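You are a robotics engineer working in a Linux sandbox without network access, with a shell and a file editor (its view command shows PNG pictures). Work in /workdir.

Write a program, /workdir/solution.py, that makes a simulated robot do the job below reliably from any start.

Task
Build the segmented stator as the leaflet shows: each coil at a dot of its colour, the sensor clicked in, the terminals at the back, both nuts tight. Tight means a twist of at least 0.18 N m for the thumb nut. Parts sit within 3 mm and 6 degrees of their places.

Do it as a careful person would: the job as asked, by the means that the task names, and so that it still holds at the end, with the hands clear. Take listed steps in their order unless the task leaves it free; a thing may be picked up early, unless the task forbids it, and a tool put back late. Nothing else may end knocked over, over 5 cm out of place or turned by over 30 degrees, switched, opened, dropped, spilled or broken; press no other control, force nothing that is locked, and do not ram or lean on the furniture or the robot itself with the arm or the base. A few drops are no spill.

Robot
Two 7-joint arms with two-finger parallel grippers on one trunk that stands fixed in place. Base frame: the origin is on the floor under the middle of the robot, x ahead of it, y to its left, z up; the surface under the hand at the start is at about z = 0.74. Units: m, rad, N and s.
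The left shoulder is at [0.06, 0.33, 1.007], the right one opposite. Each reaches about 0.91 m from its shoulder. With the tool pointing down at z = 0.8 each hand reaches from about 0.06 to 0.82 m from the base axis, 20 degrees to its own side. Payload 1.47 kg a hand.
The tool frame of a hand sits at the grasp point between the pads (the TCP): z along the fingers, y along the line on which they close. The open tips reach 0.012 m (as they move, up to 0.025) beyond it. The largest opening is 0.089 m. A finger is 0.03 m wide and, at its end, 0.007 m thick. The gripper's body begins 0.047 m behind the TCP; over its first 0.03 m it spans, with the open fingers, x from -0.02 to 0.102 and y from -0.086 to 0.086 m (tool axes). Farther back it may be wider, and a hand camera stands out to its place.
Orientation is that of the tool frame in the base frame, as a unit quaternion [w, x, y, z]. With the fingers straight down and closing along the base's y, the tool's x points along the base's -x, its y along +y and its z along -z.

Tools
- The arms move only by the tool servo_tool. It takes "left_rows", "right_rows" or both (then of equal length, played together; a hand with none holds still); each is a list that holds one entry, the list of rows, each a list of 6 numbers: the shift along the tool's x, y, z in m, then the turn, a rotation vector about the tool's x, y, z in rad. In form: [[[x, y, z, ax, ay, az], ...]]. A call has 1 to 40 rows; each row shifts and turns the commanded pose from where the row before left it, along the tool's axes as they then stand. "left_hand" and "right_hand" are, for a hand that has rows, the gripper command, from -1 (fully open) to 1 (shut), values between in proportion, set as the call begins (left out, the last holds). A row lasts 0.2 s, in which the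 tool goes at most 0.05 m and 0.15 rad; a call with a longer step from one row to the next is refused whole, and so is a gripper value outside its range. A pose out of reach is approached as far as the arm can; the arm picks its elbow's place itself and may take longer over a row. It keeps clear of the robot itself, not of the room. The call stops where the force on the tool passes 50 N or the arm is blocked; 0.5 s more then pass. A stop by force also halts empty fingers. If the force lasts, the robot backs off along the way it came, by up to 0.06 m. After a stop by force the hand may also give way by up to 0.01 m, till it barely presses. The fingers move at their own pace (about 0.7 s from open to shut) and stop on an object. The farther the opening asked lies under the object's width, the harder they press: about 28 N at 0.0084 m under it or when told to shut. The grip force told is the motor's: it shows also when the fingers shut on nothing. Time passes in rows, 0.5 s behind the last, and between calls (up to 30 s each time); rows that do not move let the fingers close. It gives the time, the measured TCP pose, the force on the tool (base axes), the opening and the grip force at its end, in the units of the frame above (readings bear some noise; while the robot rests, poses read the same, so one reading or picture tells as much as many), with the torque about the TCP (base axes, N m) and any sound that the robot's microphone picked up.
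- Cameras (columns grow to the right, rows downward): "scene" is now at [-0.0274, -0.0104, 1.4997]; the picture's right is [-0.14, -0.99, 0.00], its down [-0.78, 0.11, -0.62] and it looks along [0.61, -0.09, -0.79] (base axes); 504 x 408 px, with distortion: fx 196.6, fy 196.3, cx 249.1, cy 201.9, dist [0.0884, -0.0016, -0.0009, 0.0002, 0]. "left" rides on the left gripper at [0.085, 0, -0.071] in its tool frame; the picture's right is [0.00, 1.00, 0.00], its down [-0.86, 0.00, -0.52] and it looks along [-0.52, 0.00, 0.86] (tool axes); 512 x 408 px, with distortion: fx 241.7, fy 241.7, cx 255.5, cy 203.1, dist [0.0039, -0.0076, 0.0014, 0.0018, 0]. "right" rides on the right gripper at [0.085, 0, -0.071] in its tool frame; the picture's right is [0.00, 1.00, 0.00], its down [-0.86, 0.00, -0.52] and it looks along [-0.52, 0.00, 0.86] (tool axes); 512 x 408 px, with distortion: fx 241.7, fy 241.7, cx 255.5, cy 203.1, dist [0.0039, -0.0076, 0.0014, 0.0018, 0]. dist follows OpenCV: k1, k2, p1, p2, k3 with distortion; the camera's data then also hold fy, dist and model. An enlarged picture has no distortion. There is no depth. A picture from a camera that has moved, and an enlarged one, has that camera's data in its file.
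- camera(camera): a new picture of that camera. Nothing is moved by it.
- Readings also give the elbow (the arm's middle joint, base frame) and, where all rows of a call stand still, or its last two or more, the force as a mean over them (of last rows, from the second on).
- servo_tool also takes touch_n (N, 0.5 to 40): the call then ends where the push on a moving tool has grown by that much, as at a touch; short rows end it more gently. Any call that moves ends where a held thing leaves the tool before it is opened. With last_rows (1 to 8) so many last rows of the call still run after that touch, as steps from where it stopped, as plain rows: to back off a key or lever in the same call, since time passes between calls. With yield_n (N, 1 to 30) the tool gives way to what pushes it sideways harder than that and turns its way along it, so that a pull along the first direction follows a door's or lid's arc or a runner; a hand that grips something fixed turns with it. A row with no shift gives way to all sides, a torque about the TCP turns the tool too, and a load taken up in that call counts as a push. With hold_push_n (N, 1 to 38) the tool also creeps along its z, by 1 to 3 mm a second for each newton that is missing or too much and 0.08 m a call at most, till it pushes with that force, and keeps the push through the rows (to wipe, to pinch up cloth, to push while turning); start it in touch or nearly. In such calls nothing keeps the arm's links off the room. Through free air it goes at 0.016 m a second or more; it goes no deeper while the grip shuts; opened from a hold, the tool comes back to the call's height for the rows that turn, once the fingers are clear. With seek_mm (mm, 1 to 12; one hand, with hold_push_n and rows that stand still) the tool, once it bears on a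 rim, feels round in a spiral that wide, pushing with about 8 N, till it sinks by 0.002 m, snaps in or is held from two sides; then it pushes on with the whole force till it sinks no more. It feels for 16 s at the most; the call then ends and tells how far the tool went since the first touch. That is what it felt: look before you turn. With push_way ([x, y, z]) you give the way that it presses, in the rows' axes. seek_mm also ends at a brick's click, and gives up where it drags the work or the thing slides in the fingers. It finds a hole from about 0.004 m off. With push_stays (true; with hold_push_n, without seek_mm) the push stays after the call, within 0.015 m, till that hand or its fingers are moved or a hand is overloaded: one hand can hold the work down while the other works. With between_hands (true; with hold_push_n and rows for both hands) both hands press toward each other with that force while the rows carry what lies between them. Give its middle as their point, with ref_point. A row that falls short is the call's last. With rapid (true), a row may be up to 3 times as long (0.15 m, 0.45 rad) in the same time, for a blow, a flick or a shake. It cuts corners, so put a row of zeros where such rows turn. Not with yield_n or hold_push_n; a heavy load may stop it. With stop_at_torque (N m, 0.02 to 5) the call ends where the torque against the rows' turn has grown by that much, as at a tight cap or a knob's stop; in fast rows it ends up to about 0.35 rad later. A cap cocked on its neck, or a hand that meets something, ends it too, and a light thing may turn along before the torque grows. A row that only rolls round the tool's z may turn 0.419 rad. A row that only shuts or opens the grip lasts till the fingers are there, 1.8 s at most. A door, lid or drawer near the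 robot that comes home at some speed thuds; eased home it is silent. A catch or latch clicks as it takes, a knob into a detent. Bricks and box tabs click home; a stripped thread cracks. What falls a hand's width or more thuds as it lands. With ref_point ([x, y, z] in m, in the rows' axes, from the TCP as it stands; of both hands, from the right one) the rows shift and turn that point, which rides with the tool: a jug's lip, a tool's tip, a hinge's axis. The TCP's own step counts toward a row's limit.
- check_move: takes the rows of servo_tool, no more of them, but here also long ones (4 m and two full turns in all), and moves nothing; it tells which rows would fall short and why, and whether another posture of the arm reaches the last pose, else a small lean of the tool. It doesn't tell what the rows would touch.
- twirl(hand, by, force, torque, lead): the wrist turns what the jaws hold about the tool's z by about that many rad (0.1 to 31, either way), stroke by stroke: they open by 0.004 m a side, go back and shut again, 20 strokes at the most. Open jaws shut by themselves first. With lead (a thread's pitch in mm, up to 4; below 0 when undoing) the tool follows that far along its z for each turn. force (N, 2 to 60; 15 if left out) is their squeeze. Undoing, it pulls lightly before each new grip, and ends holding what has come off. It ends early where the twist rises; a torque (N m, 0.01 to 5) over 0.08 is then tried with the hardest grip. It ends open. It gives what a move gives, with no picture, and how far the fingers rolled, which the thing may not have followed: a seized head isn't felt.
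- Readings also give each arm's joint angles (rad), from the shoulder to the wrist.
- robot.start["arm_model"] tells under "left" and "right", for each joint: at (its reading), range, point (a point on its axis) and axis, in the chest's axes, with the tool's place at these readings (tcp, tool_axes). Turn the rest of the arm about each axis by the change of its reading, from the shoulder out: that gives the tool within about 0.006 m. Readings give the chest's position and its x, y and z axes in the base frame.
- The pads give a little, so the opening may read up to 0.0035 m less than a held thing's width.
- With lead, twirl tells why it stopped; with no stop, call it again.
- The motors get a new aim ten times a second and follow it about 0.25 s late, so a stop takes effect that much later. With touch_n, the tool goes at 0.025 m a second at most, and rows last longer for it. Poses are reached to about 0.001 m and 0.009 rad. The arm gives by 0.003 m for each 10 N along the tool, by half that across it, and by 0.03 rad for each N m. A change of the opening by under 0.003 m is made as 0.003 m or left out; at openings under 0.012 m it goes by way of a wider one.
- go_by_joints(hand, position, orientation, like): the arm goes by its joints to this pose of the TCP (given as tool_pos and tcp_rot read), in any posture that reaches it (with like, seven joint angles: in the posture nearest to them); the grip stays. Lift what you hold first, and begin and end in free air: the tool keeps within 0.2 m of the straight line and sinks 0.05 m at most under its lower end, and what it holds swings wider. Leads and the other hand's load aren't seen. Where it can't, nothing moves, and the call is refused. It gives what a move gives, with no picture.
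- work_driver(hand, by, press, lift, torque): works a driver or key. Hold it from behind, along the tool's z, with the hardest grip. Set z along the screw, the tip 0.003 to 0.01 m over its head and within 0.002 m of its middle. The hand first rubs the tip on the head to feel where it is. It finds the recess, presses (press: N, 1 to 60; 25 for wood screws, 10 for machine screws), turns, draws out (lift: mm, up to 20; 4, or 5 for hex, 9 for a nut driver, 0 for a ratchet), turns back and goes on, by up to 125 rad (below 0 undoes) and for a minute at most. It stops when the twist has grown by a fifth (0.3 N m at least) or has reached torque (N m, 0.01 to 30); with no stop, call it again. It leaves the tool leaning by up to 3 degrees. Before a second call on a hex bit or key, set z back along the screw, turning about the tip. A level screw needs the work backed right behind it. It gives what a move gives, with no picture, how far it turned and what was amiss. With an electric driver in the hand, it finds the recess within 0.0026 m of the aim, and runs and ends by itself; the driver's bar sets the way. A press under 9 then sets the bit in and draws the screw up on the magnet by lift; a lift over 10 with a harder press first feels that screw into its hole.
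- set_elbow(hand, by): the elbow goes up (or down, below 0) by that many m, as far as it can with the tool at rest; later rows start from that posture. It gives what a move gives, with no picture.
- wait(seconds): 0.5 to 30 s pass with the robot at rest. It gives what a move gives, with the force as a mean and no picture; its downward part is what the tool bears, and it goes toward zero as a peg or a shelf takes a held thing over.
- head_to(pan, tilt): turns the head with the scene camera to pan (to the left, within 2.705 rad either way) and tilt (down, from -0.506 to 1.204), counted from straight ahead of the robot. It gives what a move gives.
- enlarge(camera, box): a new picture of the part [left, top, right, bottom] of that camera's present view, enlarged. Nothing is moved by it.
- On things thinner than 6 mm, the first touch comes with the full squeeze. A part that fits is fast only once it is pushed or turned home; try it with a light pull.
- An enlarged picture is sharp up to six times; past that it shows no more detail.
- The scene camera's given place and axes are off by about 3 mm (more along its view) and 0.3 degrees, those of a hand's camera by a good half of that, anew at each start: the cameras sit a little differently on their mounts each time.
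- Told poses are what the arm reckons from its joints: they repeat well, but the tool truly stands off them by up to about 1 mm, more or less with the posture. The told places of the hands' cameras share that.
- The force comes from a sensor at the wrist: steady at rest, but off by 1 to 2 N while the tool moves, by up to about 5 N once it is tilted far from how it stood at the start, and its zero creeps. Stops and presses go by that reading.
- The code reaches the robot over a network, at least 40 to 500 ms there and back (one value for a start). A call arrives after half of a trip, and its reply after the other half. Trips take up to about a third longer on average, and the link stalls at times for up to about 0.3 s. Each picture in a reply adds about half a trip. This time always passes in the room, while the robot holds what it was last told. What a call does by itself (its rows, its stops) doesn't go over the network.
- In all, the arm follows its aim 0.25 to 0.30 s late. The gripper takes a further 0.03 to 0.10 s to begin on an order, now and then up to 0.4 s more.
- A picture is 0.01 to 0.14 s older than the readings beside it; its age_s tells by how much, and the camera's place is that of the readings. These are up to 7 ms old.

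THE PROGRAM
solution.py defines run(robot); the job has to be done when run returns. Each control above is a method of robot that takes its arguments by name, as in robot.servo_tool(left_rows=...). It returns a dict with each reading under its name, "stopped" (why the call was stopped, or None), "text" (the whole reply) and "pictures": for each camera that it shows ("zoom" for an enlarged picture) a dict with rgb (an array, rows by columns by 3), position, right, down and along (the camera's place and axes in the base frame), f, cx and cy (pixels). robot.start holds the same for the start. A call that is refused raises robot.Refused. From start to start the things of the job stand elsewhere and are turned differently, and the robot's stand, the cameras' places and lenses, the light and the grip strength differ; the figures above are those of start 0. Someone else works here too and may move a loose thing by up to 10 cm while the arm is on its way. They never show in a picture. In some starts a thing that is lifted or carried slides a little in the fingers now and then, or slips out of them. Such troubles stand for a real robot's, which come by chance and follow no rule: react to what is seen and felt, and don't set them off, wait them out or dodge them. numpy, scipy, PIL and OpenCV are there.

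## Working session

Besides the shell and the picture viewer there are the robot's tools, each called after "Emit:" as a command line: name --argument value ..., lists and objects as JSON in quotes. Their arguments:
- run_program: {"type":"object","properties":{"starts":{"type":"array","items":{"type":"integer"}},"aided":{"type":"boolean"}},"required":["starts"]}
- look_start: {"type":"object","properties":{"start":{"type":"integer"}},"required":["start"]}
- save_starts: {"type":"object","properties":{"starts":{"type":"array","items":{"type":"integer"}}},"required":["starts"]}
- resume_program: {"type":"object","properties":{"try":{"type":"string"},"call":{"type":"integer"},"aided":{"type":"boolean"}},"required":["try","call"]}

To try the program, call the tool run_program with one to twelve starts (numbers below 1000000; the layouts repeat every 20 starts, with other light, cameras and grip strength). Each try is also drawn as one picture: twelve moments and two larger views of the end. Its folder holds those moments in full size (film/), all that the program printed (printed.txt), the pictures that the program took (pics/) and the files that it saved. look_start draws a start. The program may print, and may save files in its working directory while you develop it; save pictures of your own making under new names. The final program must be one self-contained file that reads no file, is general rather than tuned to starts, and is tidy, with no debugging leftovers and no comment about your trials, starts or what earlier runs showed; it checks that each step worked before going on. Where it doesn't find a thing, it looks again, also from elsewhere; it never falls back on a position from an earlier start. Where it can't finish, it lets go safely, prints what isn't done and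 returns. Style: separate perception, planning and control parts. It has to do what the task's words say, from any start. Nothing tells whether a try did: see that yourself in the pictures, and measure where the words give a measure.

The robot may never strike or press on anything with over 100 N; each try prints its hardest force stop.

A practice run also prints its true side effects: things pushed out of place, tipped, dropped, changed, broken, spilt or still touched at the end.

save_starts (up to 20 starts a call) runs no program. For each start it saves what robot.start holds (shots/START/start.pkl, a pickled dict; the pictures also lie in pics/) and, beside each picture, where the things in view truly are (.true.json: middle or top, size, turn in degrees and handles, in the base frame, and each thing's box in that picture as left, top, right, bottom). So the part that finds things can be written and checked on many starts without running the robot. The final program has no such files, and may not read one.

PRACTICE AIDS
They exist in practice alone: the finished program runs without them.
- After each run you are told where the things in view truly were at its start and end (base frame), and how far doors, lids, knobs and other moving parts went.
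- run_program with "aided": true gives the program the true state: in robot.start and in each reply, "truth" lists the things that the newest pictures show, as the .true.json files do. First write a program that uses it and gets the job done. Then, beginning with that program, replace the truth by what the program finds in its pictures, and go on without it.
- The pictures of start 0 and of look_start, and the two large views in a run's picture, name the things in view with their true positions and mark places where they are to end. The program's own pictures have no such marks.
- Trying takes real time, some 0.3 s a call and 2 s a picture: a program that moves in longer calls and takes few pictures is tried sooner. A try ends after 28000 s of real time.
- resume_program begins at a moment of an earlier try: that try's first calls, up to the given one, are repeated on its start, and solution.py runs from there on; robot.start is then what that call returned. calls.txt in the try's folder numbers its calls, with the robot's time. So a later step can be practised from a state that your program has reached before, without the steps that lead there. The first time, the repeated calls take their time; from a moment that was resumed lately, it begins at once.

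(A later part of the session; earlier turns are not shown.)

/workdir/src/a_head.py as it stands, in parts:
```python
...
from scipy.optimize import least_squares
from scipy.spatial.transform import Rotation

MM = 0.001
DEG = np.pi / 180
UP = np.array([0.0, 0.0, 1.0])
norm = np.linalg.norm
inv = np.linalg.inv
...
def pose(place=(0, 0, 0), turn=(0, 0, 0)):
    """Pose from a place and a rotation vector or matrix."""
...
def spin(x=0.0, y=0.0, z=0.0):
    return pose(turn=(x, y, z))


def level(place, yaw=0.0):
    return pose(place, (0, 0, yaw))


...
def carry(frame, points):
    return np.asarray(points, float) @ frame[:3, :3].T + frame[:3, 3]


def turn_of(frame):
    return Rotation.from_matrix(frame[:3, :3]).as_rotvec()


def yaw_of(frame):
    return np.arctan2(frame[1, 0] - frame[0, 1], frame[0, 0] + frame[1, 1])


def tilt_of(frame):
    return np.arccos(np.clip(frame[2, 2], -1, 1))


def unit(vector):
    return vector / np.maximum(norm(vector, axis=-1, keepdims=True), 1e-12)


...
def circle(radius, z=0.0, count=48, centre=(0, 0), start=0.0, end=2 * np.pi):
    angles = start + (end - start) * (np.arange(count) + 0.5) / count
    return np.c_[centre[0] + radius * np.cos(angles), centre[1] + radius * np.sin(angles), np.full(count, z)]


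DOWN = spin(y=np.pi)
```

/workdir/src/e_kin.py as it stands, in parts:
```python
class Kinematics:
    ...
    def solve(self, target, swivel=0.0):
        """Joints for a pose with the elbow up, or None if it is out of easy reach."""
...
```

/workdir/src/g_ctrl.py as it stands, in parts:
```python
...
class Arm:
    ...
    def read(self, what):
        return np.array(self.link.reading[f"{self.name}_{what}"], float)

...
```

View /workdir/my/a.png

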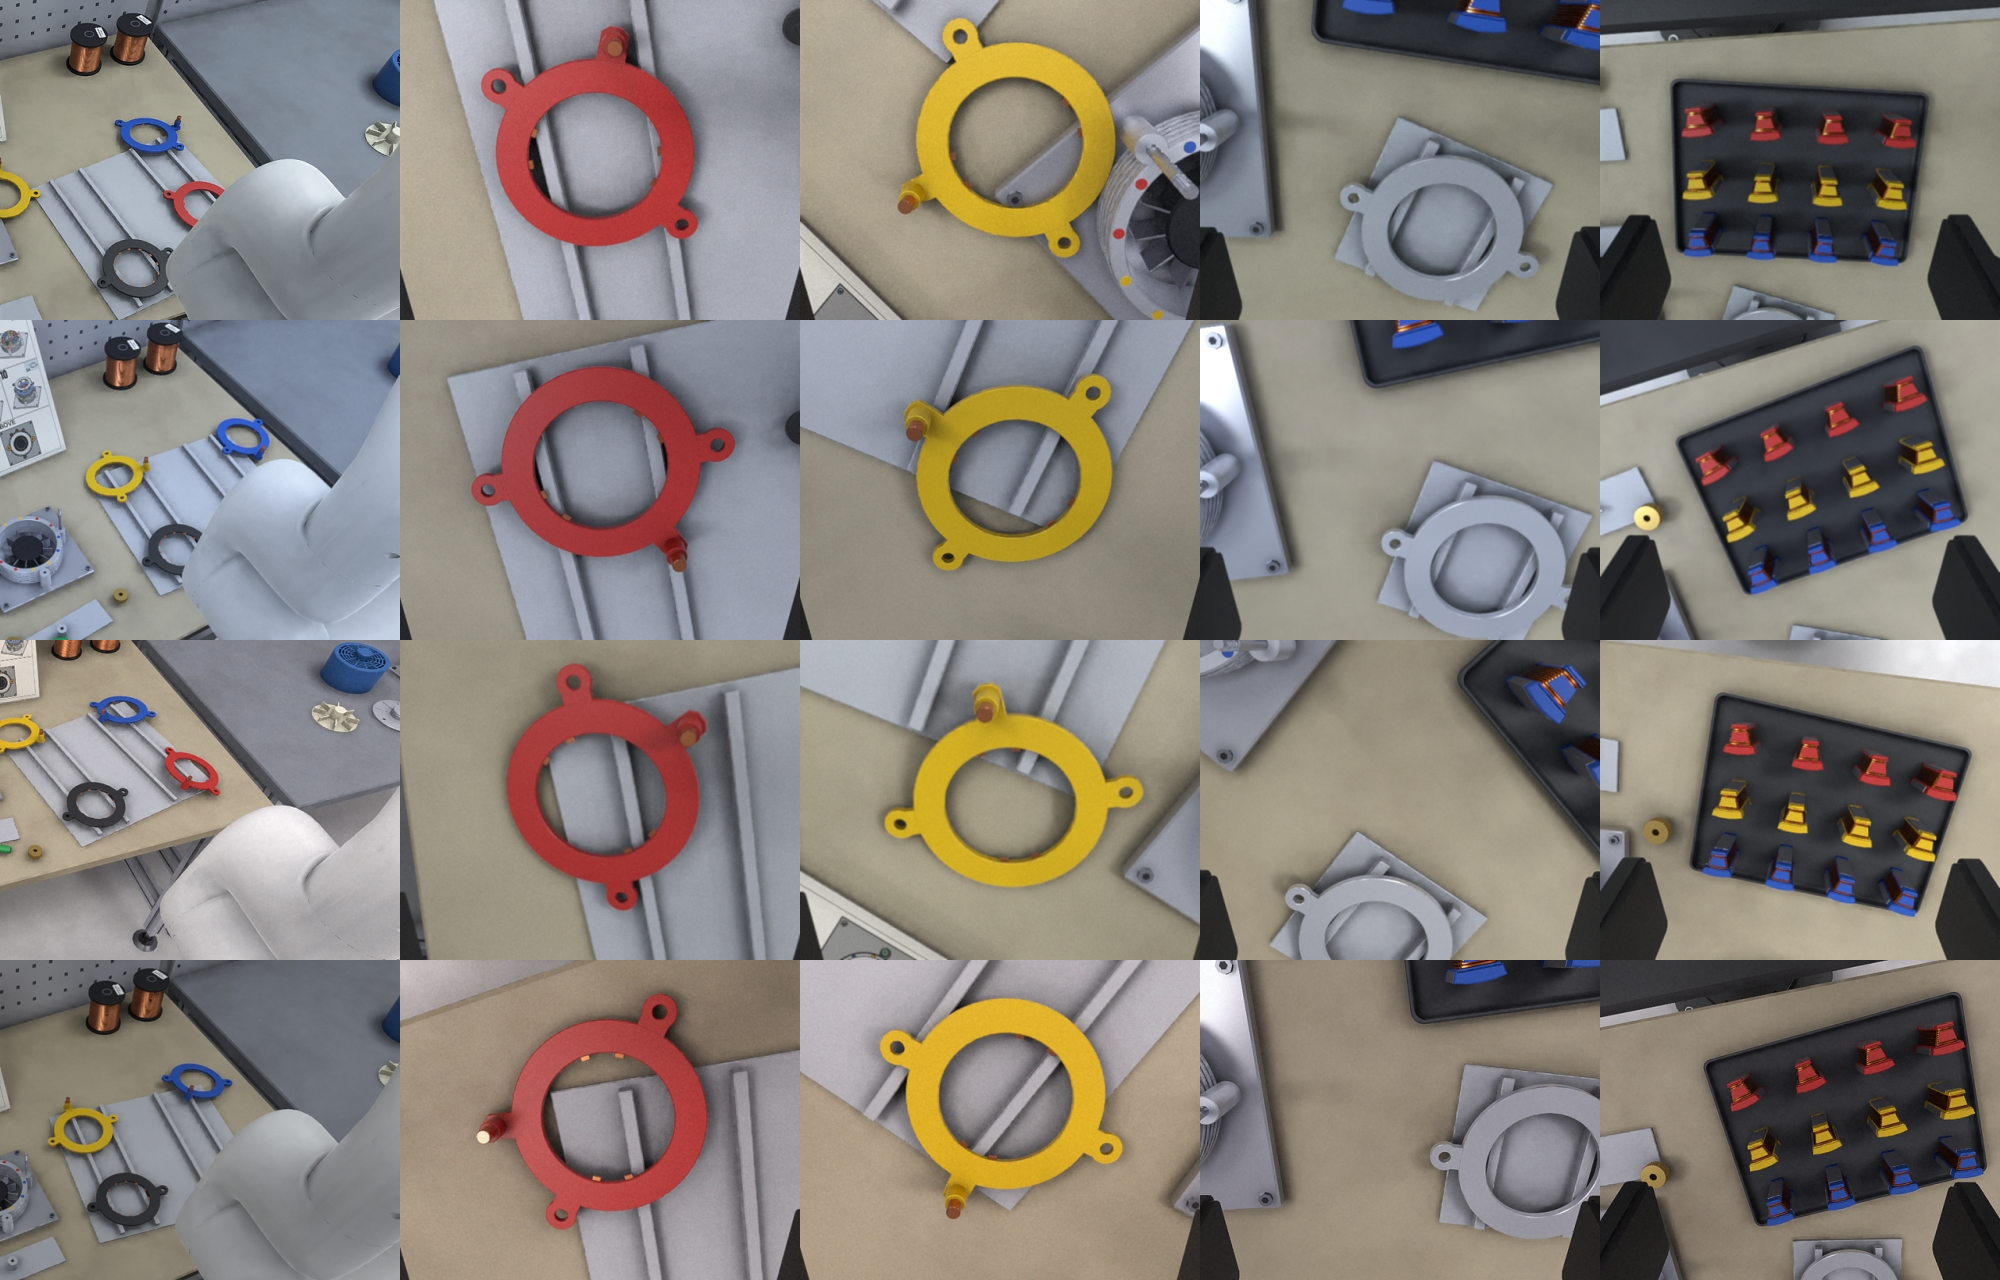

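```bash
cd /workdir
sed -i 's/^from scipy.spatial.transform import Rotation/from scipy.spatial import ConvexHull\nfrom scipy.spatial.transform import Rotation/' src/a_head.py
cat > src/b_shapes.py <<'EOF'


# =============================================================================
# Shapes of the things and of the hand
# =============================================================================

class Shape:
    """Convex solids, and points on those edges that a picture can show.

    An edge point is a row of 12 numbers: its place, the edge's way and the
    normals of the two faces that meet there.
    """

    def __init__(self):
        self.solids = []
        self.corners = []
        self.edges = np.zeros((0, 12))

    def solid(self, corners, spacing=None):
        """Adds a convex solid; with a spacing, its edges are looked for."""
        corners = np.asarray(corners, float)
        hull = ConvexHull(corners)
        self.corners.append(corners[hull.vertices])
        self.solids.append(np.unique(hull.equations.round(6), axis=0))
        if spacing is None:
            return self
        rows = [self.edges]
        for face, neighbours in enumerate(hull.neighbors):
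            for other in neighbours[neighbours > face]:
                normals = hull.equations[[face, other], :3]
                if normals[0] @ normals[1] < 0.9999:
                    a, b = corners[np.intersect1d(hull.simplices[face], hull.simplices[other])]
                    count = int(round(norm(b - a) / spacing + 0.2))
                    for along in (np.arange(count) + 0.5) / max(count, 1):
                        rows.append(np.r_[a + along * (b - a), unit(b - a), normals.ravel()][None])
        self.edges = np.vstack(rows)
        return self

    def wall(self, line, low, high, inward=False):
        """Adds the edges of an upright wall along a line that runs to the left round the thing."""
        ways = unit(np.gradient(line, axis=0))
        sides = np.cross(ways, UP) * (-1 if inward else 1)
        for z, face in ((high, UP), (low, -UP)):
            if z is not None:
                places = np.c_[line[:, :2], np.full(len(line), z)]
                self.edges = np.vstack([self.edges, np.c_[places, ways, np.tile(face, (len(line), 1)), sides]])
        return self

    def placed(self, frame):
        """The solids' planes with the thing at a pose."""
        return [planes @ inv(frame) for planes in self.solids]


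def box(x, y, z):
    return np.array(list(itertools.product(x, y, z)), float)


def prism(outline, *heights):
    return np.array([(x, y, z) for z in heights for x, y in outline], float)


def lathe(*profile, centre=(0, 0), count=32):
    return np.vstack([circle(radius, z, count, centre) for radius, z in profile])


def mirrored(half):
    return [(x, y) for x, y in half] + [(x, -y) for x, y in half if y]


TABLE_Z = 0.740

# The housing's frame is in the middle of its rim, x toward the back.
RIM_HEIGHT = 48 * MM
DOT_RADIUS = 56.7 * MM
SLOT_ANGLES = (15 + 30 * np.arange(12)) * DEG
SLOT_FLOOR = -40 * MM
MANDREL_TOP = -12 * MM
STUD_RADIUS = 65.5 * MM
STUD_TOP = 52 * MM
SOCKET = np.array([-69.3, 0.0, 0.0]) * MM

# A coil's frame is in its middle, x toward its wide back.
COIL_HEIGHT = 52 * MM
COIL_LENGTH = 23.6 * MM
COIL_RADIUS = 39.25 * MM

# A ring's frame is in the middle of its top, with the ears on y.
RING_OUTER, RING_INNER, RING_THICKNESS = 55 * MM, 37.75 * MM, 5 * MM
TERMINALS = {"red": 30 * DEG, "yellow": 0.0, "blue": -30 * DEG}

# The frames of the nut and the sensor are in the middle of what is gripped, z up.
NUT_RADIUS, NUT_HALF, NUT_FOOT = 14 * MM, 6 * MM, 12 * MM
SENSOR_RADIUS, SENSOR_HALF, SENSOR_TIP = 8 * MM, 12 * MM, 30 * MM
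POST_RADIUS, POST_TOP = 7 * MM, TABLE_Z + 24 * MM


def coil_shape():
    shoe = mirrored([(-11.8, 6.05), (-10.0, 6.5), (-8.65, 6.8)])
    shoe_top = mirrored([(-11.2, 5.6), (-10.2, 5.9)])
    yoke = mirrored([(4.8, 11.45), (10.0, 12.8), (11.3, 6.5), (11.8, 0)])
    yoke_top = mirrored([(5.3, 11.0), (9.6, 12.1), (10.7, 6.3), (11.1, 0)])
    shape = Shape()
    for end in (1, -1):
        for wide, top in ((shoe, shoe_top), (yoke, yoke_top)):
            shape.solid(np.vstack([prism(wide, 20 * end, 25.2 * end), prism(top, 26 * end)]) * MM, 1.2 * MM)
    for outline, height in ((shoe, 20), (yoke, 20), (mirrored([(-8.6, 6.4), (3.6, 9.3)]), 24.5)):
        shape.solid(prism(outline, -height, height) * MM)
    return shape


def ring_shape(colour):
    shape = Shape()
    low = -RING_THICKNESS
    gaps = [-90 * DEG, 90 * DEG] + ([TERMINALS[colour]] if colour in TERMINALS else [])
    gaps.sort()
    for start, end in zip(gaps, gaps[1:] + [gaps[0] + 2 * np.pi]):
        shape.wall(circle(RING_OUTER, 0, int((end - start) / 0.07), (0, 0), start + 0.17, end - 0.17), low, 0)
    shape.wall(circle(RING_INNER, 0, 60), low, 0, inward=True)
    for side in (-1, 1):
        centre = (0, side * STUD_RADIUS)
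        shape.wall(circle(9.3 * MM, 0, 26, centre, side * np.pi / 2 - 2.0, side * np.pi / 2 + 2.0), low, 0)
        shape.wall(circle(4 * MM, 0, 16, centre), low, 0, inward=True)
    if colour in TERMINALS:
        centre = STUD_RADIUS * np.array([np.cos(TERMINALS[colour]), np.sin(TERMINALS[colour])])
        shape.solid(lathe((6.5 * MM, low), (6.5 * MM, 12 * MM), centre=centre, count=16), 2 * MM)
        shape.solid(lathe((4 * MM, 0), (4 * MM, 24 * MM), centre=centre, count=8))
    return shape


def nut_shape():
    shape = Shape().solid(lathe((NUT_RADIUS, -NUT_HALF), (NUT_RADIUS, NUT_HALF), count=48), 1.5 * MM)
    shape.solid(lathe((7 * MM, -NUT_FOOT), (7 * MM, -NUT_HALF), count=24), 1.5 * MM)
    return shape.wall(circle(3.7 * MM, 0, 20), None, NUT_HALF, inward=True)


def sensor_shape():
    body = lathe((SENSOR_RADIUS, -SENSOR_HALF), (SENSOR_RADIUS, SENSOR_HALF - 1.5 * MM), (6.5 * MM, SENSOR_HALF), count=32)
    return Shape().solid(body, 1.2 * MM).solid(lathe((2 * MM, -SENSOR_TIP), (2 * MM, -SENSOR_HALF), count=12))


def finger_reach(width):
    """How far the finger tips stand beyond the TCP at an opening."""
    return np.sqrt((55 * MM) ** 2 - (width / 2 - 9 * MM) ** 2) - 29.85 * MM


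def hand_solids(width):
    """Corners of the hand's solids in the tool frame."""
    half, tip = width / 2 / MM, finger_reach(width) / MM
    finger = [box((-15, 15), (half, half + 7), (tip - 43, tip)),
              box((-8, 8), (half + 7, half + 13.5), (tip - 50, tip - 6)),
              box((-15, 15), (half + 3, half + 19), (tip - 72, tip - 39)),
              np.vstack([box((-10, 10), (half + 7, half + 19), (tip - 42,)),
                         box((-10, 10), (half + 7, min(half + 54, 87)), (tip - 66, tip - 80))])]
    body = [np.vstack([box((-24, 24), (-54, 54), (-47,)), box((-38, 38), (-56, 56), (-150,))]),
            box((64, 104), (-19, 19), (-125, -72))]
    return [corners * (1, side, 1) * MM for corners in finger for side in (1, -1)] + [corners * MM for corners in body]
EOF
cat > src/c_view.py <<'EOF'


# =============================================================================
# Perception: pictures, and the poses of things in them
# =============================================================================

# Weights of red, green and blue that make each paint stand out from the bench.
PAINTS = {"red": (1.0, -1.8, 0.8), "yellow": (-0.2, 1.0, -1.0), "blue": (-1.0, 0.0, 1.0),
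          "green": (-1.0, 1.1, -0.1), "brass": (1.3, 0.0, -1.7), "black": (-0.4, -0.4, -0.4)}
TABLE_COLOUR = np.array([168.0, 156.0, 130.0])


def hidden_by(solids, eye, points, margin=0.0):
    """Which points have a solid, grown by a margin, between them and the eye."""
    hidden = np.zeros(len(points), bool)
    rays = eye - points
    for planes in solids:
        heights = points @ planes[:, :3].T + planes[:, 3] - margin
        slopes = rays @ planes[:, :3].T
        crossings = -heights / np.where(np.abs(slopes) < 1e-12, 1e-12, slopes)
        enter = np.where(slopes < 0, crossings, 0).max(axis=1)
        leave = np.where(slopes >= 0, crossings, 1).min(axis=1)
        hidden |= (enter < leave) & (leave > 0)
    return hidden


def sample(image, pixels):
    flat = pixels.reshape(-1, pixels.shape[-2], 2).astype(np.float32)
    values = cv2.remap(image, flat, None, cv2.INTER_LINEAR, borderMode=cv2.BORDER_REPLICATE)
    return values.reshape(pixels.shape[:-1] + image.shape[2:])


class View:
    """An enlarged picture of a hand's camera, with the hand that hides a part of it."""

    def __init__(self, picture, mount, width, correction=np.eye(4), gains=1.0):
        self.raw = np.asarray(picture["rgb"], np.float32)
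        self.rgb = (self.raw * gains).astype(np.float32)
        self.focal = picture["f"]
        self.middle = np.array([picture["cx"], picture["cy"]])
        self.size = np.array(self.raw.shape[1::-1])
        self.told = camera_pose(picture)
        self.camera = self.told @ correction
        self.eye = self.camera[:3, 3]
        self.tool = self.told @ inv(mount)
        self.hand = Shape()
        for corners in hand_solids(width)[:-1]:
            self.hand.solid(carry(self.tool, corners))
        self.fields = {}

    def project(self, points, camera=None):
        camera = self.camera if camera is None else camera
        local = (points - camera[:3, 3]) @ camera[:3, :3]
        return self.middle + self.focal * local[..., :2] / np.maximum(local[..., 2:], 0.005)

    def on_level(self, pixels, z):
        """Where the rays of pixels meet a height."""
        pixels = np.asarray(pixels, float)
        rays = np.concatenate([(pixels - self.middle) / self.focal, np.ones_like(pixels[..., :1])], -1) @ self.camera[:3, :3].T
        return self.eye + rays * (z - self.eye[2]) / np.minimum(rays[..., 2:], -1e-3)

    def pixel_size(self, point):
        return (point - self.eye) @ self.camera[:3, 2] / self.focal

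    def shows(self, points, margin=1.5 * MM):
        points = np.atleast_2d(points)
        pixels = self.project(points)
        inside = np.all((pixels > 3) & (pixels < self.size - 4), axis=1)
        return inside & ~hidden_by(self.hand.solids, self.eye, points, margin)

    def field(self, paint, blur=0.8):
        """The picture as the strength of a paint, or in colour for a thing without one."""
        if (paint, blur) not in self.fields:
            image = self.rgb @ np.float32(PAINTS[paint]) if paint in PAINTS else self.rgb
            self.fields[paint, blur] = cv2.GaussianBlur(image, (0, 0), blur)
        return self.fields[paint, blur]


def camera_pose(picture):
    axes = np.array([picture["right"], picture["down"], picture["along"]], float).T
    return pose(picture["position"], Rotation.from_matrix(axes).as_matrix())


def outline(view, shape, frame, creases=False, screens=()):
    """The edge points of a thing at a pose that a view shows.

    Gives their places in the thing's frame, their pixels and the picture's
    way out of the thing at each.
    """
    eye = carry(inv(frame), view.eye)
    edges = shape.edges
    facing = np.einsum("nij,nj->ni", edges[:, 6:].reshape(-1, 2, 3), eye - edges[:, :3]) > 0
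    keep = facing[:, 0] != facing[:, 1]
    if creases:
        keep |= facing[:, 0] & (np.sum(edges[:, 6:9] * edges[:, 9:], axis=1) < 0.5)
    edges = edges[keep]
    out = unit(edges[:, 6:9] + edges[:, 9:])
    places = carry(frame, edges[:, :3])
    seen = ~hidden_by(shape.solids, eye, edges[:, :3] + 0.3 * MM * out) & view.shows(places, 1.0 * MM)
    seen &= ~hidden_by(screens, view.eye, places)
    edges, out, places = edges[seen], out[seen], places[seen]
    pixels = view.project(places)
    ways = unit(view.project(carry(frame, edges[:, :3] + 0.1 * MM * edges[:, 3:6])) - pixels)
    across = ways[:, ::-1] * (1, -1)
    outward = view.project(carry(frame, edges[:, :3] + 0.1 * MM * out)) - pixels
    across *= np.where(np.sum(across * outward, axis=1) < 0, -1, 1)[:, None]
    return edges[:, :3], pixels, across


def find_edges(view, paint, pixels, across, reach):
    """For each edge point, how far out the likeliest edge lies (pixels) and how sharp it is."""
    offsets = np.arange(-np.ceil(reach) - 2, np.ceil(reach) + 2.1, 0.5)
    along = across[:, ::-1] * (1, -1)
    lines = pixels[:, None] + across[:, None] * offsets[None, :, None]
    image = view.field(paint)
    profile = sum(sample(image, lines + side * along[:, None]) for side in (-1.5, 0, 1.5)) / 3
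    drop = profile[:, :-4] - profile[:, 4:]
    drop = drop if paint in PAINTS else norm(drop, axis=-1)
    offsets = offsets[2:-2]
    peak = (drop[:, 1:-1] >= drop[:, :-2]) & (drop[:, 1:-1] > drop[:, 2:])
    liking = np.sqrt(np.maximum(drop[:, 1:-1], 0)) * peak * np.exp(-0.5 * (offsets[1:-1] / (0.6 * reach)) ** 2)
    best, rows = liking.argmax(axis=1) + 1, np.arange(len(drop))
    before, at, after = drop[rows, best - 1], drop[rows, best], drop[rows, best + 1]
    between = np.clip(0.5 * (before - after) / np.minimum(before - 2 * at + after, -1e-6), -0.5, 0.5)
    return offsets[best] + 0.5 * between, np.where(liking.max(axis=1) > 0, at, 0)


@dataclass
class Fit:
    """A pose, the share of the outline that the pictures bear out, and the count of points in it."""
    frame: np.ndarray
    support: float = 0.0
    count: int = 0


def refine(views, shape, paint, frame, slack, reach=3 * MM, screens=()):
    """Draws a pose onto the edges in the views.

    `slack` is how far the pose may be off: along the base's three axes, then round them.
    """
    start, slack = frame, np.asarray(slack, float)
    faint = 5.0 if paint in PAINTS else 4.0
    fit = Fit(frame)
    for narrowing in (1.0, 1.0, 0.7, 0.5, 0.35, 0.25, 0.15, 0.1, 0.1):
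        jacobians, gaps, weights, agreeing = [], [], [], []
        for view in views:
            places, pixels, across = outline(view, shape, frame, paint not in PAINTS, screens)
            if len(places) < 8:
                continue
            size = view.pixel_size(frame[:3, 3])
            span = max(2.5, narrowing * reach / size)
            gap, sharpness = find_edges(view, paint, pixels, across, span)
            arms = places @ frame[:3, :3].T
            moves = [np.tile(axis, (len(arms), 1)) for axis in np.eye(3)] + [np.cross(axis, arms) for axis in np.eye(3)]
            world = arms + frame[:3, 3]
            jacobians.append(np.stack([np.sum((view.project(world + 1e-5 * move) - pixels) * across, 1) for move in moves], 1) / 1e-5)
            gaps.append(gap)
            trust = np.clip((sharpness - faint) / (3 * faint), 0, 1)
            weights.append(trust / (1 + (gap / (0.35 * span)) ** 2) ** 2)
            agreeing.append((sharpness > faint) & (np.abs(gap) < max(1.0, 0.35 * MM / size)))
        if not gaps:
            return Fit(frame)
        jacobian, gap, weight = np.vstack(jacobians), np.concatenate(gaps), 0.3 * np.concatenate(weights)
        drift = np.r_[frame[:3, 3] - start[:3, 3], turn_of(frame @ inv(start))]
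        step = np.linalg.solve(jacobian.T * weight @ jacobian + np.diag(slack ** -2.0),
                               jacobian.T @ (weight * gap) - drift / slack ** 2)
        frame = pose(frame[:3, 3] + step[:3], spin(*step[3:])[:3, :3] @ frame[:3, :3])
        fit = Fit(frame, np.concatenate(agreeing).mean(), len(gap))
    return fit
EOF
cat > dev.py <<'EOF'
import glob,pickle,time,json,sys
exec(''.join(open(f).read() for f in sorted(glob.glob('/workdir/src/*.py'))))
np.set_printoptions(precision=4, suppress=True, linewidth=170)
_s=pickle.load(open('/workdir/shots/0/start.pkl','rb'))
MOUNT0=inv(pose(_s['right_tool_pos'],DOWN[:3,:3]))@camera_pose(_s['pictures']['right'])
eR=np.load('/workdir/my/eR.npy'); eL=np.load('/workdir/my/eL.npy')
CR=pose(eR[5:8],eR[8:11]); CL=pose(eL[5:8],eL[8:11]); H0=level(eR[:3],eR[3])
def V(p,c=np.eye(4),w=0.0888,g=1.0):
    if isinstance(p,str): p=pickle.load(open('/workdir/runs/'+p+'.pkl','rb'))
    return View(p,MOUNT0,w,c,g)
def draw(v,items,scale=1.5,crop=None,creases=False):
    """items: (shape,frame) or point arrays"""
    im=cv2.resize(np.clip(v.rgb[...,::-1],0,255).astype(np.uint8),None,fx=scale,fy=scale,interpolation=cv2.INTER_CUBIC)
    allp=[]
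    for it in items:
        px=outline(v,it[0],it[1],creases)[1] if isinstance(it,tuple) else v.project(np.atleast_2d(it))
        for u in px: cv2.circle(im,tuple(np.round(((u+0.5)*scale-0.5)*16).astype(int).tolist()),12,(0,255,0),-1,cv2.LINE_AA,4)
        allp.append(px)
    if crop:
        c=((np.vstack(allp).min(0)+np.vstack(allp).max(0))/2+0.5)*scale if len(allp) and len(np.vstack(allp)) else np.array(im.shape[1::-1])/2
        im=cv2.getRectSubPix(im,(crop,crop),tuple(np.round(c).tolist()))
    return im
def sheet(ims,cols,name='/workdir/my/a.png'):
    h=max(i.shape[0] for i in ims); w=max(i.shape[1] for i in ims)
    ims=[cv2.copyMakeBorder(i,0,h-i.shape[0],0,w-i.shape[1],0) for i in ims]
    while len(ims)%cols: ims.append(ims[0]*0)
    cv2.imwrite(name,np.vstack([np.hstack(ims[i:i+cols]) for i in range(0,len(ims),cols)]))
def show(f): return (f.frame[:3,3]*1000).round(2).tolist(), 'yaw %.1f tilt %.1f'%(yaw_of(f.frame)/DEG,tilt_of(f.frame)/DEG), round(f.support,2), f.count
EOF
cat > t1.py <<'EOF'
from dev import *
print(MOUNT0)
S=[0.005]*3+[0.2]*3
ims=[]
coil=coil_shape()
for n in ('c1','c2'):
    v=V('005_start0/'+n,CL); T=level((0.4935,0.217,0.77) if n=='c1' else (0.494,0.333,0.77),0.05 if n=='c1' else -0.05)
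    t=time.time(); f=refine([v],coil,'yellow',T,S,4*MM); print(n,show(f),time.time()-t); ims.append(draw(v,[(coil,f.frame)],1.5,500))
vs=[V('005_start0/r0',CR),V('005_start0/r1',CR)]; ring=ring_shape('red')
f=refine(vs,ring,'red',level((0.488,-0.409,0.759),-39*DEG),S,5*MM); print(show(f)); ims.append(draw(vs[1],[(ring,f.frame)],1.4,500))
vs=[V('005_start0/s0',CR),V('005_start0/s1',CR)]; sen=sensor_shape()
c=vs[0].on_level([403,250],0.748); d=vs[0].on_level([480,290],0.748)-c
T=level(c,np.arctan2(d[1],d[0]))@spin(y=-np.pi/2)
f=refine(vs,sen,'green',T,S); print(show(f)); ims.append(draw(vs[0],[(sen,f.frame)],2,500))
v=V('004_start0/nuts',CR); ims.append(draw(v,[(sen,f.frame),carry(f.frame,circle(0.002,-SENSOR_TIP,8))],4,500))
vs=[V('005_start0/n0',CR),V('005_start0/n1',CR)]; nut=nut_shape()
c=vs[0].on_level([463,202],0.762)
f=refine(vs,nut,'brass',level(c-[0,0,0.006]),S,4*MM); print(show(f)); ims.append(draw(vs[1],[(nut,f.frame)],2.5,500))
for n in ('006_start0/hr5','004_start0/housing'):
    v=V(n,CR); ims.append(draw(v,[carry(H0,np.vstack([circle(0.003,z,8,(0,s*STUD_RADIUS)) for s in (1,-1) for z in (0,STUD_TOP)])),carry(H0,circle(0.0087,SOCKET[2],24,SOCKET[:2])),carry(H0,circle(0.027,MANDREL_TOP,48))],1.0))
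sheet(ims,4)
EOF
python3 t1.py
```

```text
[[-0.0012 -0.856  -0.5169  0.0848]
 [ 1.     -0.0015  0.0002 -0.0004]
 [-0.0009 -0.5169  0.856  -0.0705]
 [ 0.      0.      0.      1.    ]]
c1 ([492.16, 216.81, 768.54], 'yaw 2.4 tilt 0.2', np.float64(0.81), 136) 0.017779827117919922
c2 ([494.0, 333.0, 770.0], 'yaw -2.9 tilt 0.0', 0.0, 0) 0.0010840892791748047
([489.56, -410.16, 758.77], 'yaw -38.6 tilt 0.4', np.float64(0.55), 524)
([408.53, -9.31, 746.85], 'yaw 60.8 tilt 95.6', np.float64(0.31), 190)
([458.73, -71.42, 756.03], 'yaw -0.5 tilt 4.8', np.float64(0.33), 114)
```

View /workdir/my/a.png

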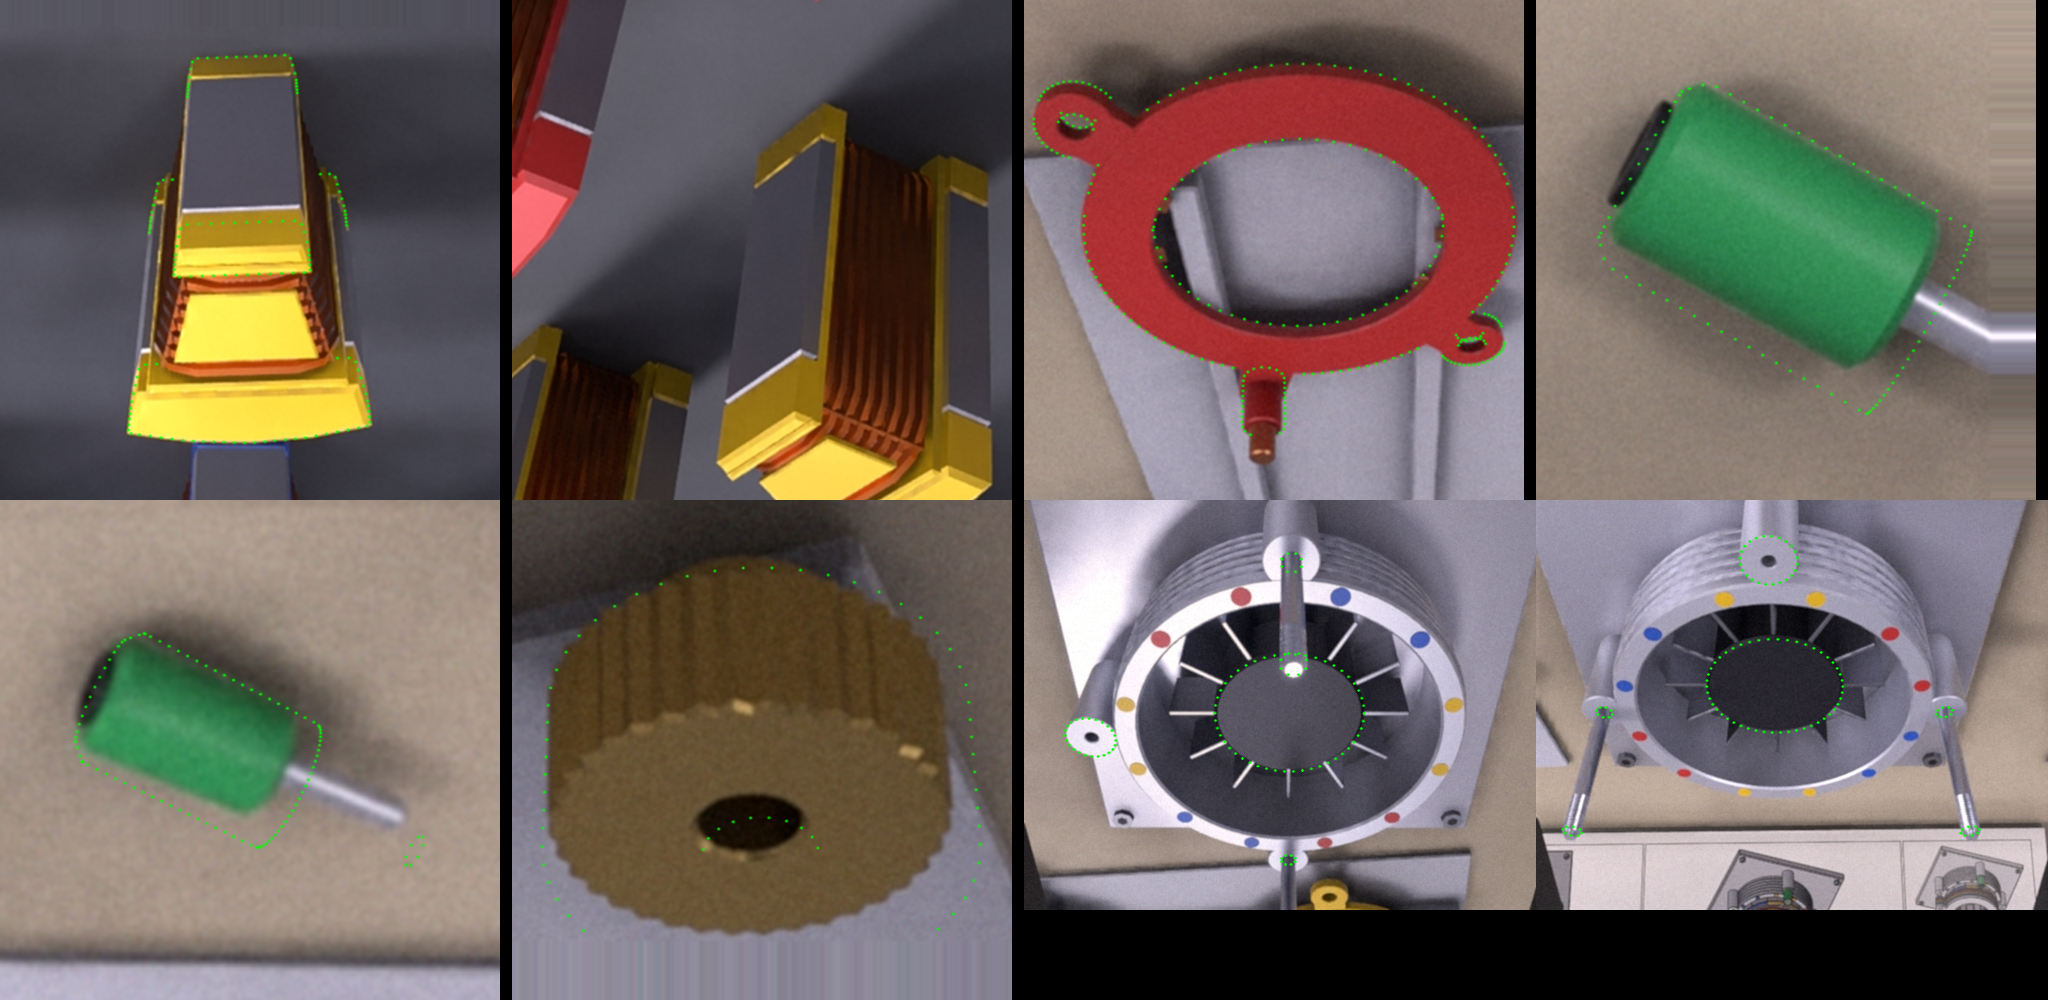

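```bash
cd /workdir; cat > t2.py <<'EOF'
from dev import *
from scipy.optimize import minimize
def dims(build,x0,groups,iters=8):
    """groups: (views,paint,frame)"""
    x=np.array(x0,float); frames=[g[2] for g in groups]
    for it in range(iters):
        sh=build(x); sh2=[build(x+1e-2*np.eye(len(x))[i]) for i in range(len(x))]
        A=[];b=[];W=[]
        for gi,(vs,paint,_) in enumerate(groups):
            fr=frames[gi]=refine(vs,sh,paint,frames[gi],[0.003]*3+[0.1]*3,2*MM).frame
            for v in vs:
                pl,px,ac=outline(v,sh,fr,paint not in PAINTS); size=v.pixel_size(fr[:3,3]); span=max(3,(1.5 if it<iters-3 else 0.6)*MM/size)
                gap,sp=find_edges(v,paint,px,ac,span)
                J=np.zeros((len(px),len(x)+6*len(groups)))
                from scipy.spatial import cKDTree
                for i,s2 in enumerate(sh2):
                    p2=s2.edges[cKDTree(s2.edges[:,:3]).query(pl)[1],:3]
                    J[:,i]=np.sum((v.project(carry(fr,p2))-px)*ac,1)/1e-2*(norm(p2-pl,axis=1)<5e-5)
                for k in range(6):
                    d=np.zeros(6); d[k]=1e-5
                    J[:,len(x)+6*gi+k]=np.sum((v.project(carry(fr@pose(d[:3],d[3:]),pl))-px)*ac,1)/1e-5*(1e-3 if k<3 else 1e-2)
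                A.append(J); b.append(gap); W.append((sp>5)/(1+(gap/(0.35*span))**2)**2)
        A=np.vstack(A);b=np.concatenate(b);W=np.concatenate(W)
        H=A.T*W@A+np.eye(A.shape[1])*0.5
        x+=np.linalg.solve(H,A.T@(W*b))[:len(x)]
    print(x.round(2),'sd',np.sqrt(np.diag(np.linalg.inv(H)))[:len(x)].round(2)*0.5,'med gap',np.median(np.abs(b)).round(2))
    return build(x),frames
if __name__=='__main__':
    ims=[]
    def sen(x): return Shape().solid(lathe((x[0]-x[3],-x[1]),(x[0],-x[1]+x[3]),(x[0],x[1]-x[2]),(x[0]-x[2],x[1]))*MM,1.2*MM)
    vs=[V('005_start0/s0',CR),V('005_start0/s1',CR),V('004_start0/nuts',CR)]
    c=vs[0].on_level([403,250],0.747); d=vs[0].on_level([480,290],0.747)-c
    sh,fr=dims(sen,[7,10.5,1,0.5],[(vs,'green',level(c,np.arctan2(d[1],d[0]))@spin(y=-np.pi/2))]); print(fr[0][:3,3],tilt_of(fr[0])/DEG)
    ims.append(draw(vs[2],[(sh,fr[0])]+[carry(fr[0],circle(0.0018,-z*MM,8)) for z in (26,)],4,400)); ims.append(draw(vs[1],[(sh,fr[0])],2,400))
    def nut(x): return Shape().solid(lathe((x[0],-x[1]),(x[0],x[1]),count=48)*MM,1.2*MM).wall(circle(x[2]*MM,0,20),None,x[1]*MM,True)
    vs=[V('005_start0/n0',CR),V('005_start0/n1',CR),V('004_start0/nuts',CR)]
    c=vs[0].on_level([463,202],0.762); c2=vs[2].on_level([412,270],0.757)
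    sh,fr=dims(nut,[13,6,3.2],[(vs,'brass',level(c-[0,0,0.006]))]); print(fr[0][:3,3],tilt_of(fr[0])/DEG)
    ims.append(draw(vs[1],[(sh,fr[0])],2.3,400))
    for k,uv in ((4,(190,337)),(6,(149,218)),(17,(113,72)),(17,(148,364))):
        p=pickle.load(open(f'data/s{k}.pkl','rb'))['front']; ims.append(cv2.resize(cv2.getRectSubPix(p['rgb'][...,::-1].copy(),(64,64),uv),(400,400),interpolation=cv2.INTER_CUBIC))
    def coil(x):
        shoe = mirrored([(-x[0], x[1]), (-10.0, x[1]+0.45)]); shoe_top = mirrored([(-x[0]+0.6, x[1]-0.45), (-10.2, x[1]-0.2)])
        yoke = mirrored([(4.8, x[2]), (x[0]-1.8, x[3]), (x[0]-0.45, 6.5), (x[0], 0)])
        yoke_top = mirrored([(5.3, x[2]-0.5), (x[0]-2.2, x[3]-0.7), (x[0]-1.1, 6.3), (x[0]-0.7, 0)])
        s=Shape()
        for end in (1,-1):
            for wide,top in ((shoe,shoe_top),(yoke,yoke_top)):
                s.solid(np.vstack([prism(wide,x[4]*end,(26-x[5])*end),prism(top,26*end)])*MM,1.2*MM)
        s.solid(prism(mirrored([(-10,x[6]-0.3),(x[7],x[6])]),-x[8],x[8])*MM,1.5*MM)
        s.solid(prism(mirrored([(x[9],x[10]),(4.8,x[10]+0.3)]),-x[8],x[8])*MM,1.5*MM)
        s.solid(prism(mirrored([(-6.4,5.3),(1.4,7.3)]),-x[11],x[11])*MM,1.2*MM)
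        for o,h in ((shoe,x[4]),(yoke,x[4]),(mirrored([(-8.6,6.2),(3.6,9.2)]),24)): s.solid(prism(o,-h,h)*MM)
        return s
    c0,c1,c2,c3,cc=[V('005_start0/c%d'%i,CL) for i in range(4)]+[V('004_start0/coils',CL)]
    G=[([c0,c1,cc],'yellow',level((0.4925,0.2168,0.769),0.05)),([c2],'yellow',level((0.493,0.275,0.769),0.0)),([c3],'red',level((0.437,0.334,0.769),0.0)),([cc],'red',level((0.437,0.16,0.769),0.157)),([cc],'yellow',level((0.493,0.159,0.769),0.1))]
    sh,fr=dims(coil,[11.8,6.05,11.45,12.8,19,0.8,6.8,-8.6,25.5,3.7,10.2,25.8],G); print([f[:3,3] for f in fr])
    ims+=[draw(c1,[(sh,fr[0])],1.5,400),draw(c2,[(sh,fr[1])],1.2,400),draw(cc,[(sh,fr[3])],3,400)]
    def ring(x):
        s=Shape()
        s.wall(circle(x[0]*MM,0,80),-x[4]*MM,0).wall(circle(x[1]*MM,0,60),-x[4]*MM,0,True)
        for side in (-1,1):
            c=(0,side*x[2]*MM); s.wall(circle(x[3]*MM,0,26,c,side*np.pi/2-2,side*np.pi/2+2),-x[4]*MM,0); s.wall(circle(x[5]*MM,0,16,c),-x[4]*MM,0,True)
        return s
    for c,p,T in (('r','red',level((0.4896,-0.4102,0.759),-38.6*DEG)),('y','yellow',level((0.673,-0.208,0.759),5*DEG)),('k','black',level((0.514,-0.223,0.759),5*DEG))):
        sh,fr=dims(ring,[55,37.75,65.5,9.3,5,4],[([V('005_start0/%s0'%c,CR),V('005_start0/%s1'%c,CR)],p,T)]); print(fr[0][:3,3])
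    sheet(ims,5)
EOF
python3 t2.py
```

```text
[ 6.87 10.75 -0.01  1.6 ] sd [0.02  0.035 0.045 0.08 ] med gap 0.51
[ 0.4074 -0.0094  0.747 ] 91.1291086844078
[12.81  4.86  3.35] sd [0.01 0.03 0.03] med gap 0.52
[ 0.4588 -0.0733  0.7552] 1.8906751285017345
[11.81  6.37 11.27 13.02 17.28  0.89  7.07 -9.28 25.85  4.02 10.28 25.31] sd [0.01  0.01  0.02  0.015 0.035 0.04  0.01  0.02  0.035 0.02  0.035 0.03 ] med gap 0.52
[array([0.4916, 0.2168, 0.7696]), array([0.4929, 0.2745, 0.7675]), array([0.4387, 0.3331, 0.7673]), array([0.4357, 0.16  , 0.7686]), array([0.492, 0.159, 0.767])]
[55.84 38.31 66.07  9.27  4.31  3.98] sd [0.025 0.03  0.035 0.03  0.075 0.035] med gap 0.32
[ 0.4902 -0.4099  0.7581]
[55.8  38.19 66.05  9.15  3.93  4.  ] sd [0.03  0.035 0.035 0.035 0.07  0.035] med gap 0.4
[ 0.6732 -0.2077  0.7581]
[55.89 38.29 66.    9.35  3.73  3.78] sd [0.025 0.035 0.035 0.03  0.085 0.035] med gap 0.3
[ 0.5139 -0.2227  0.758 ]
```

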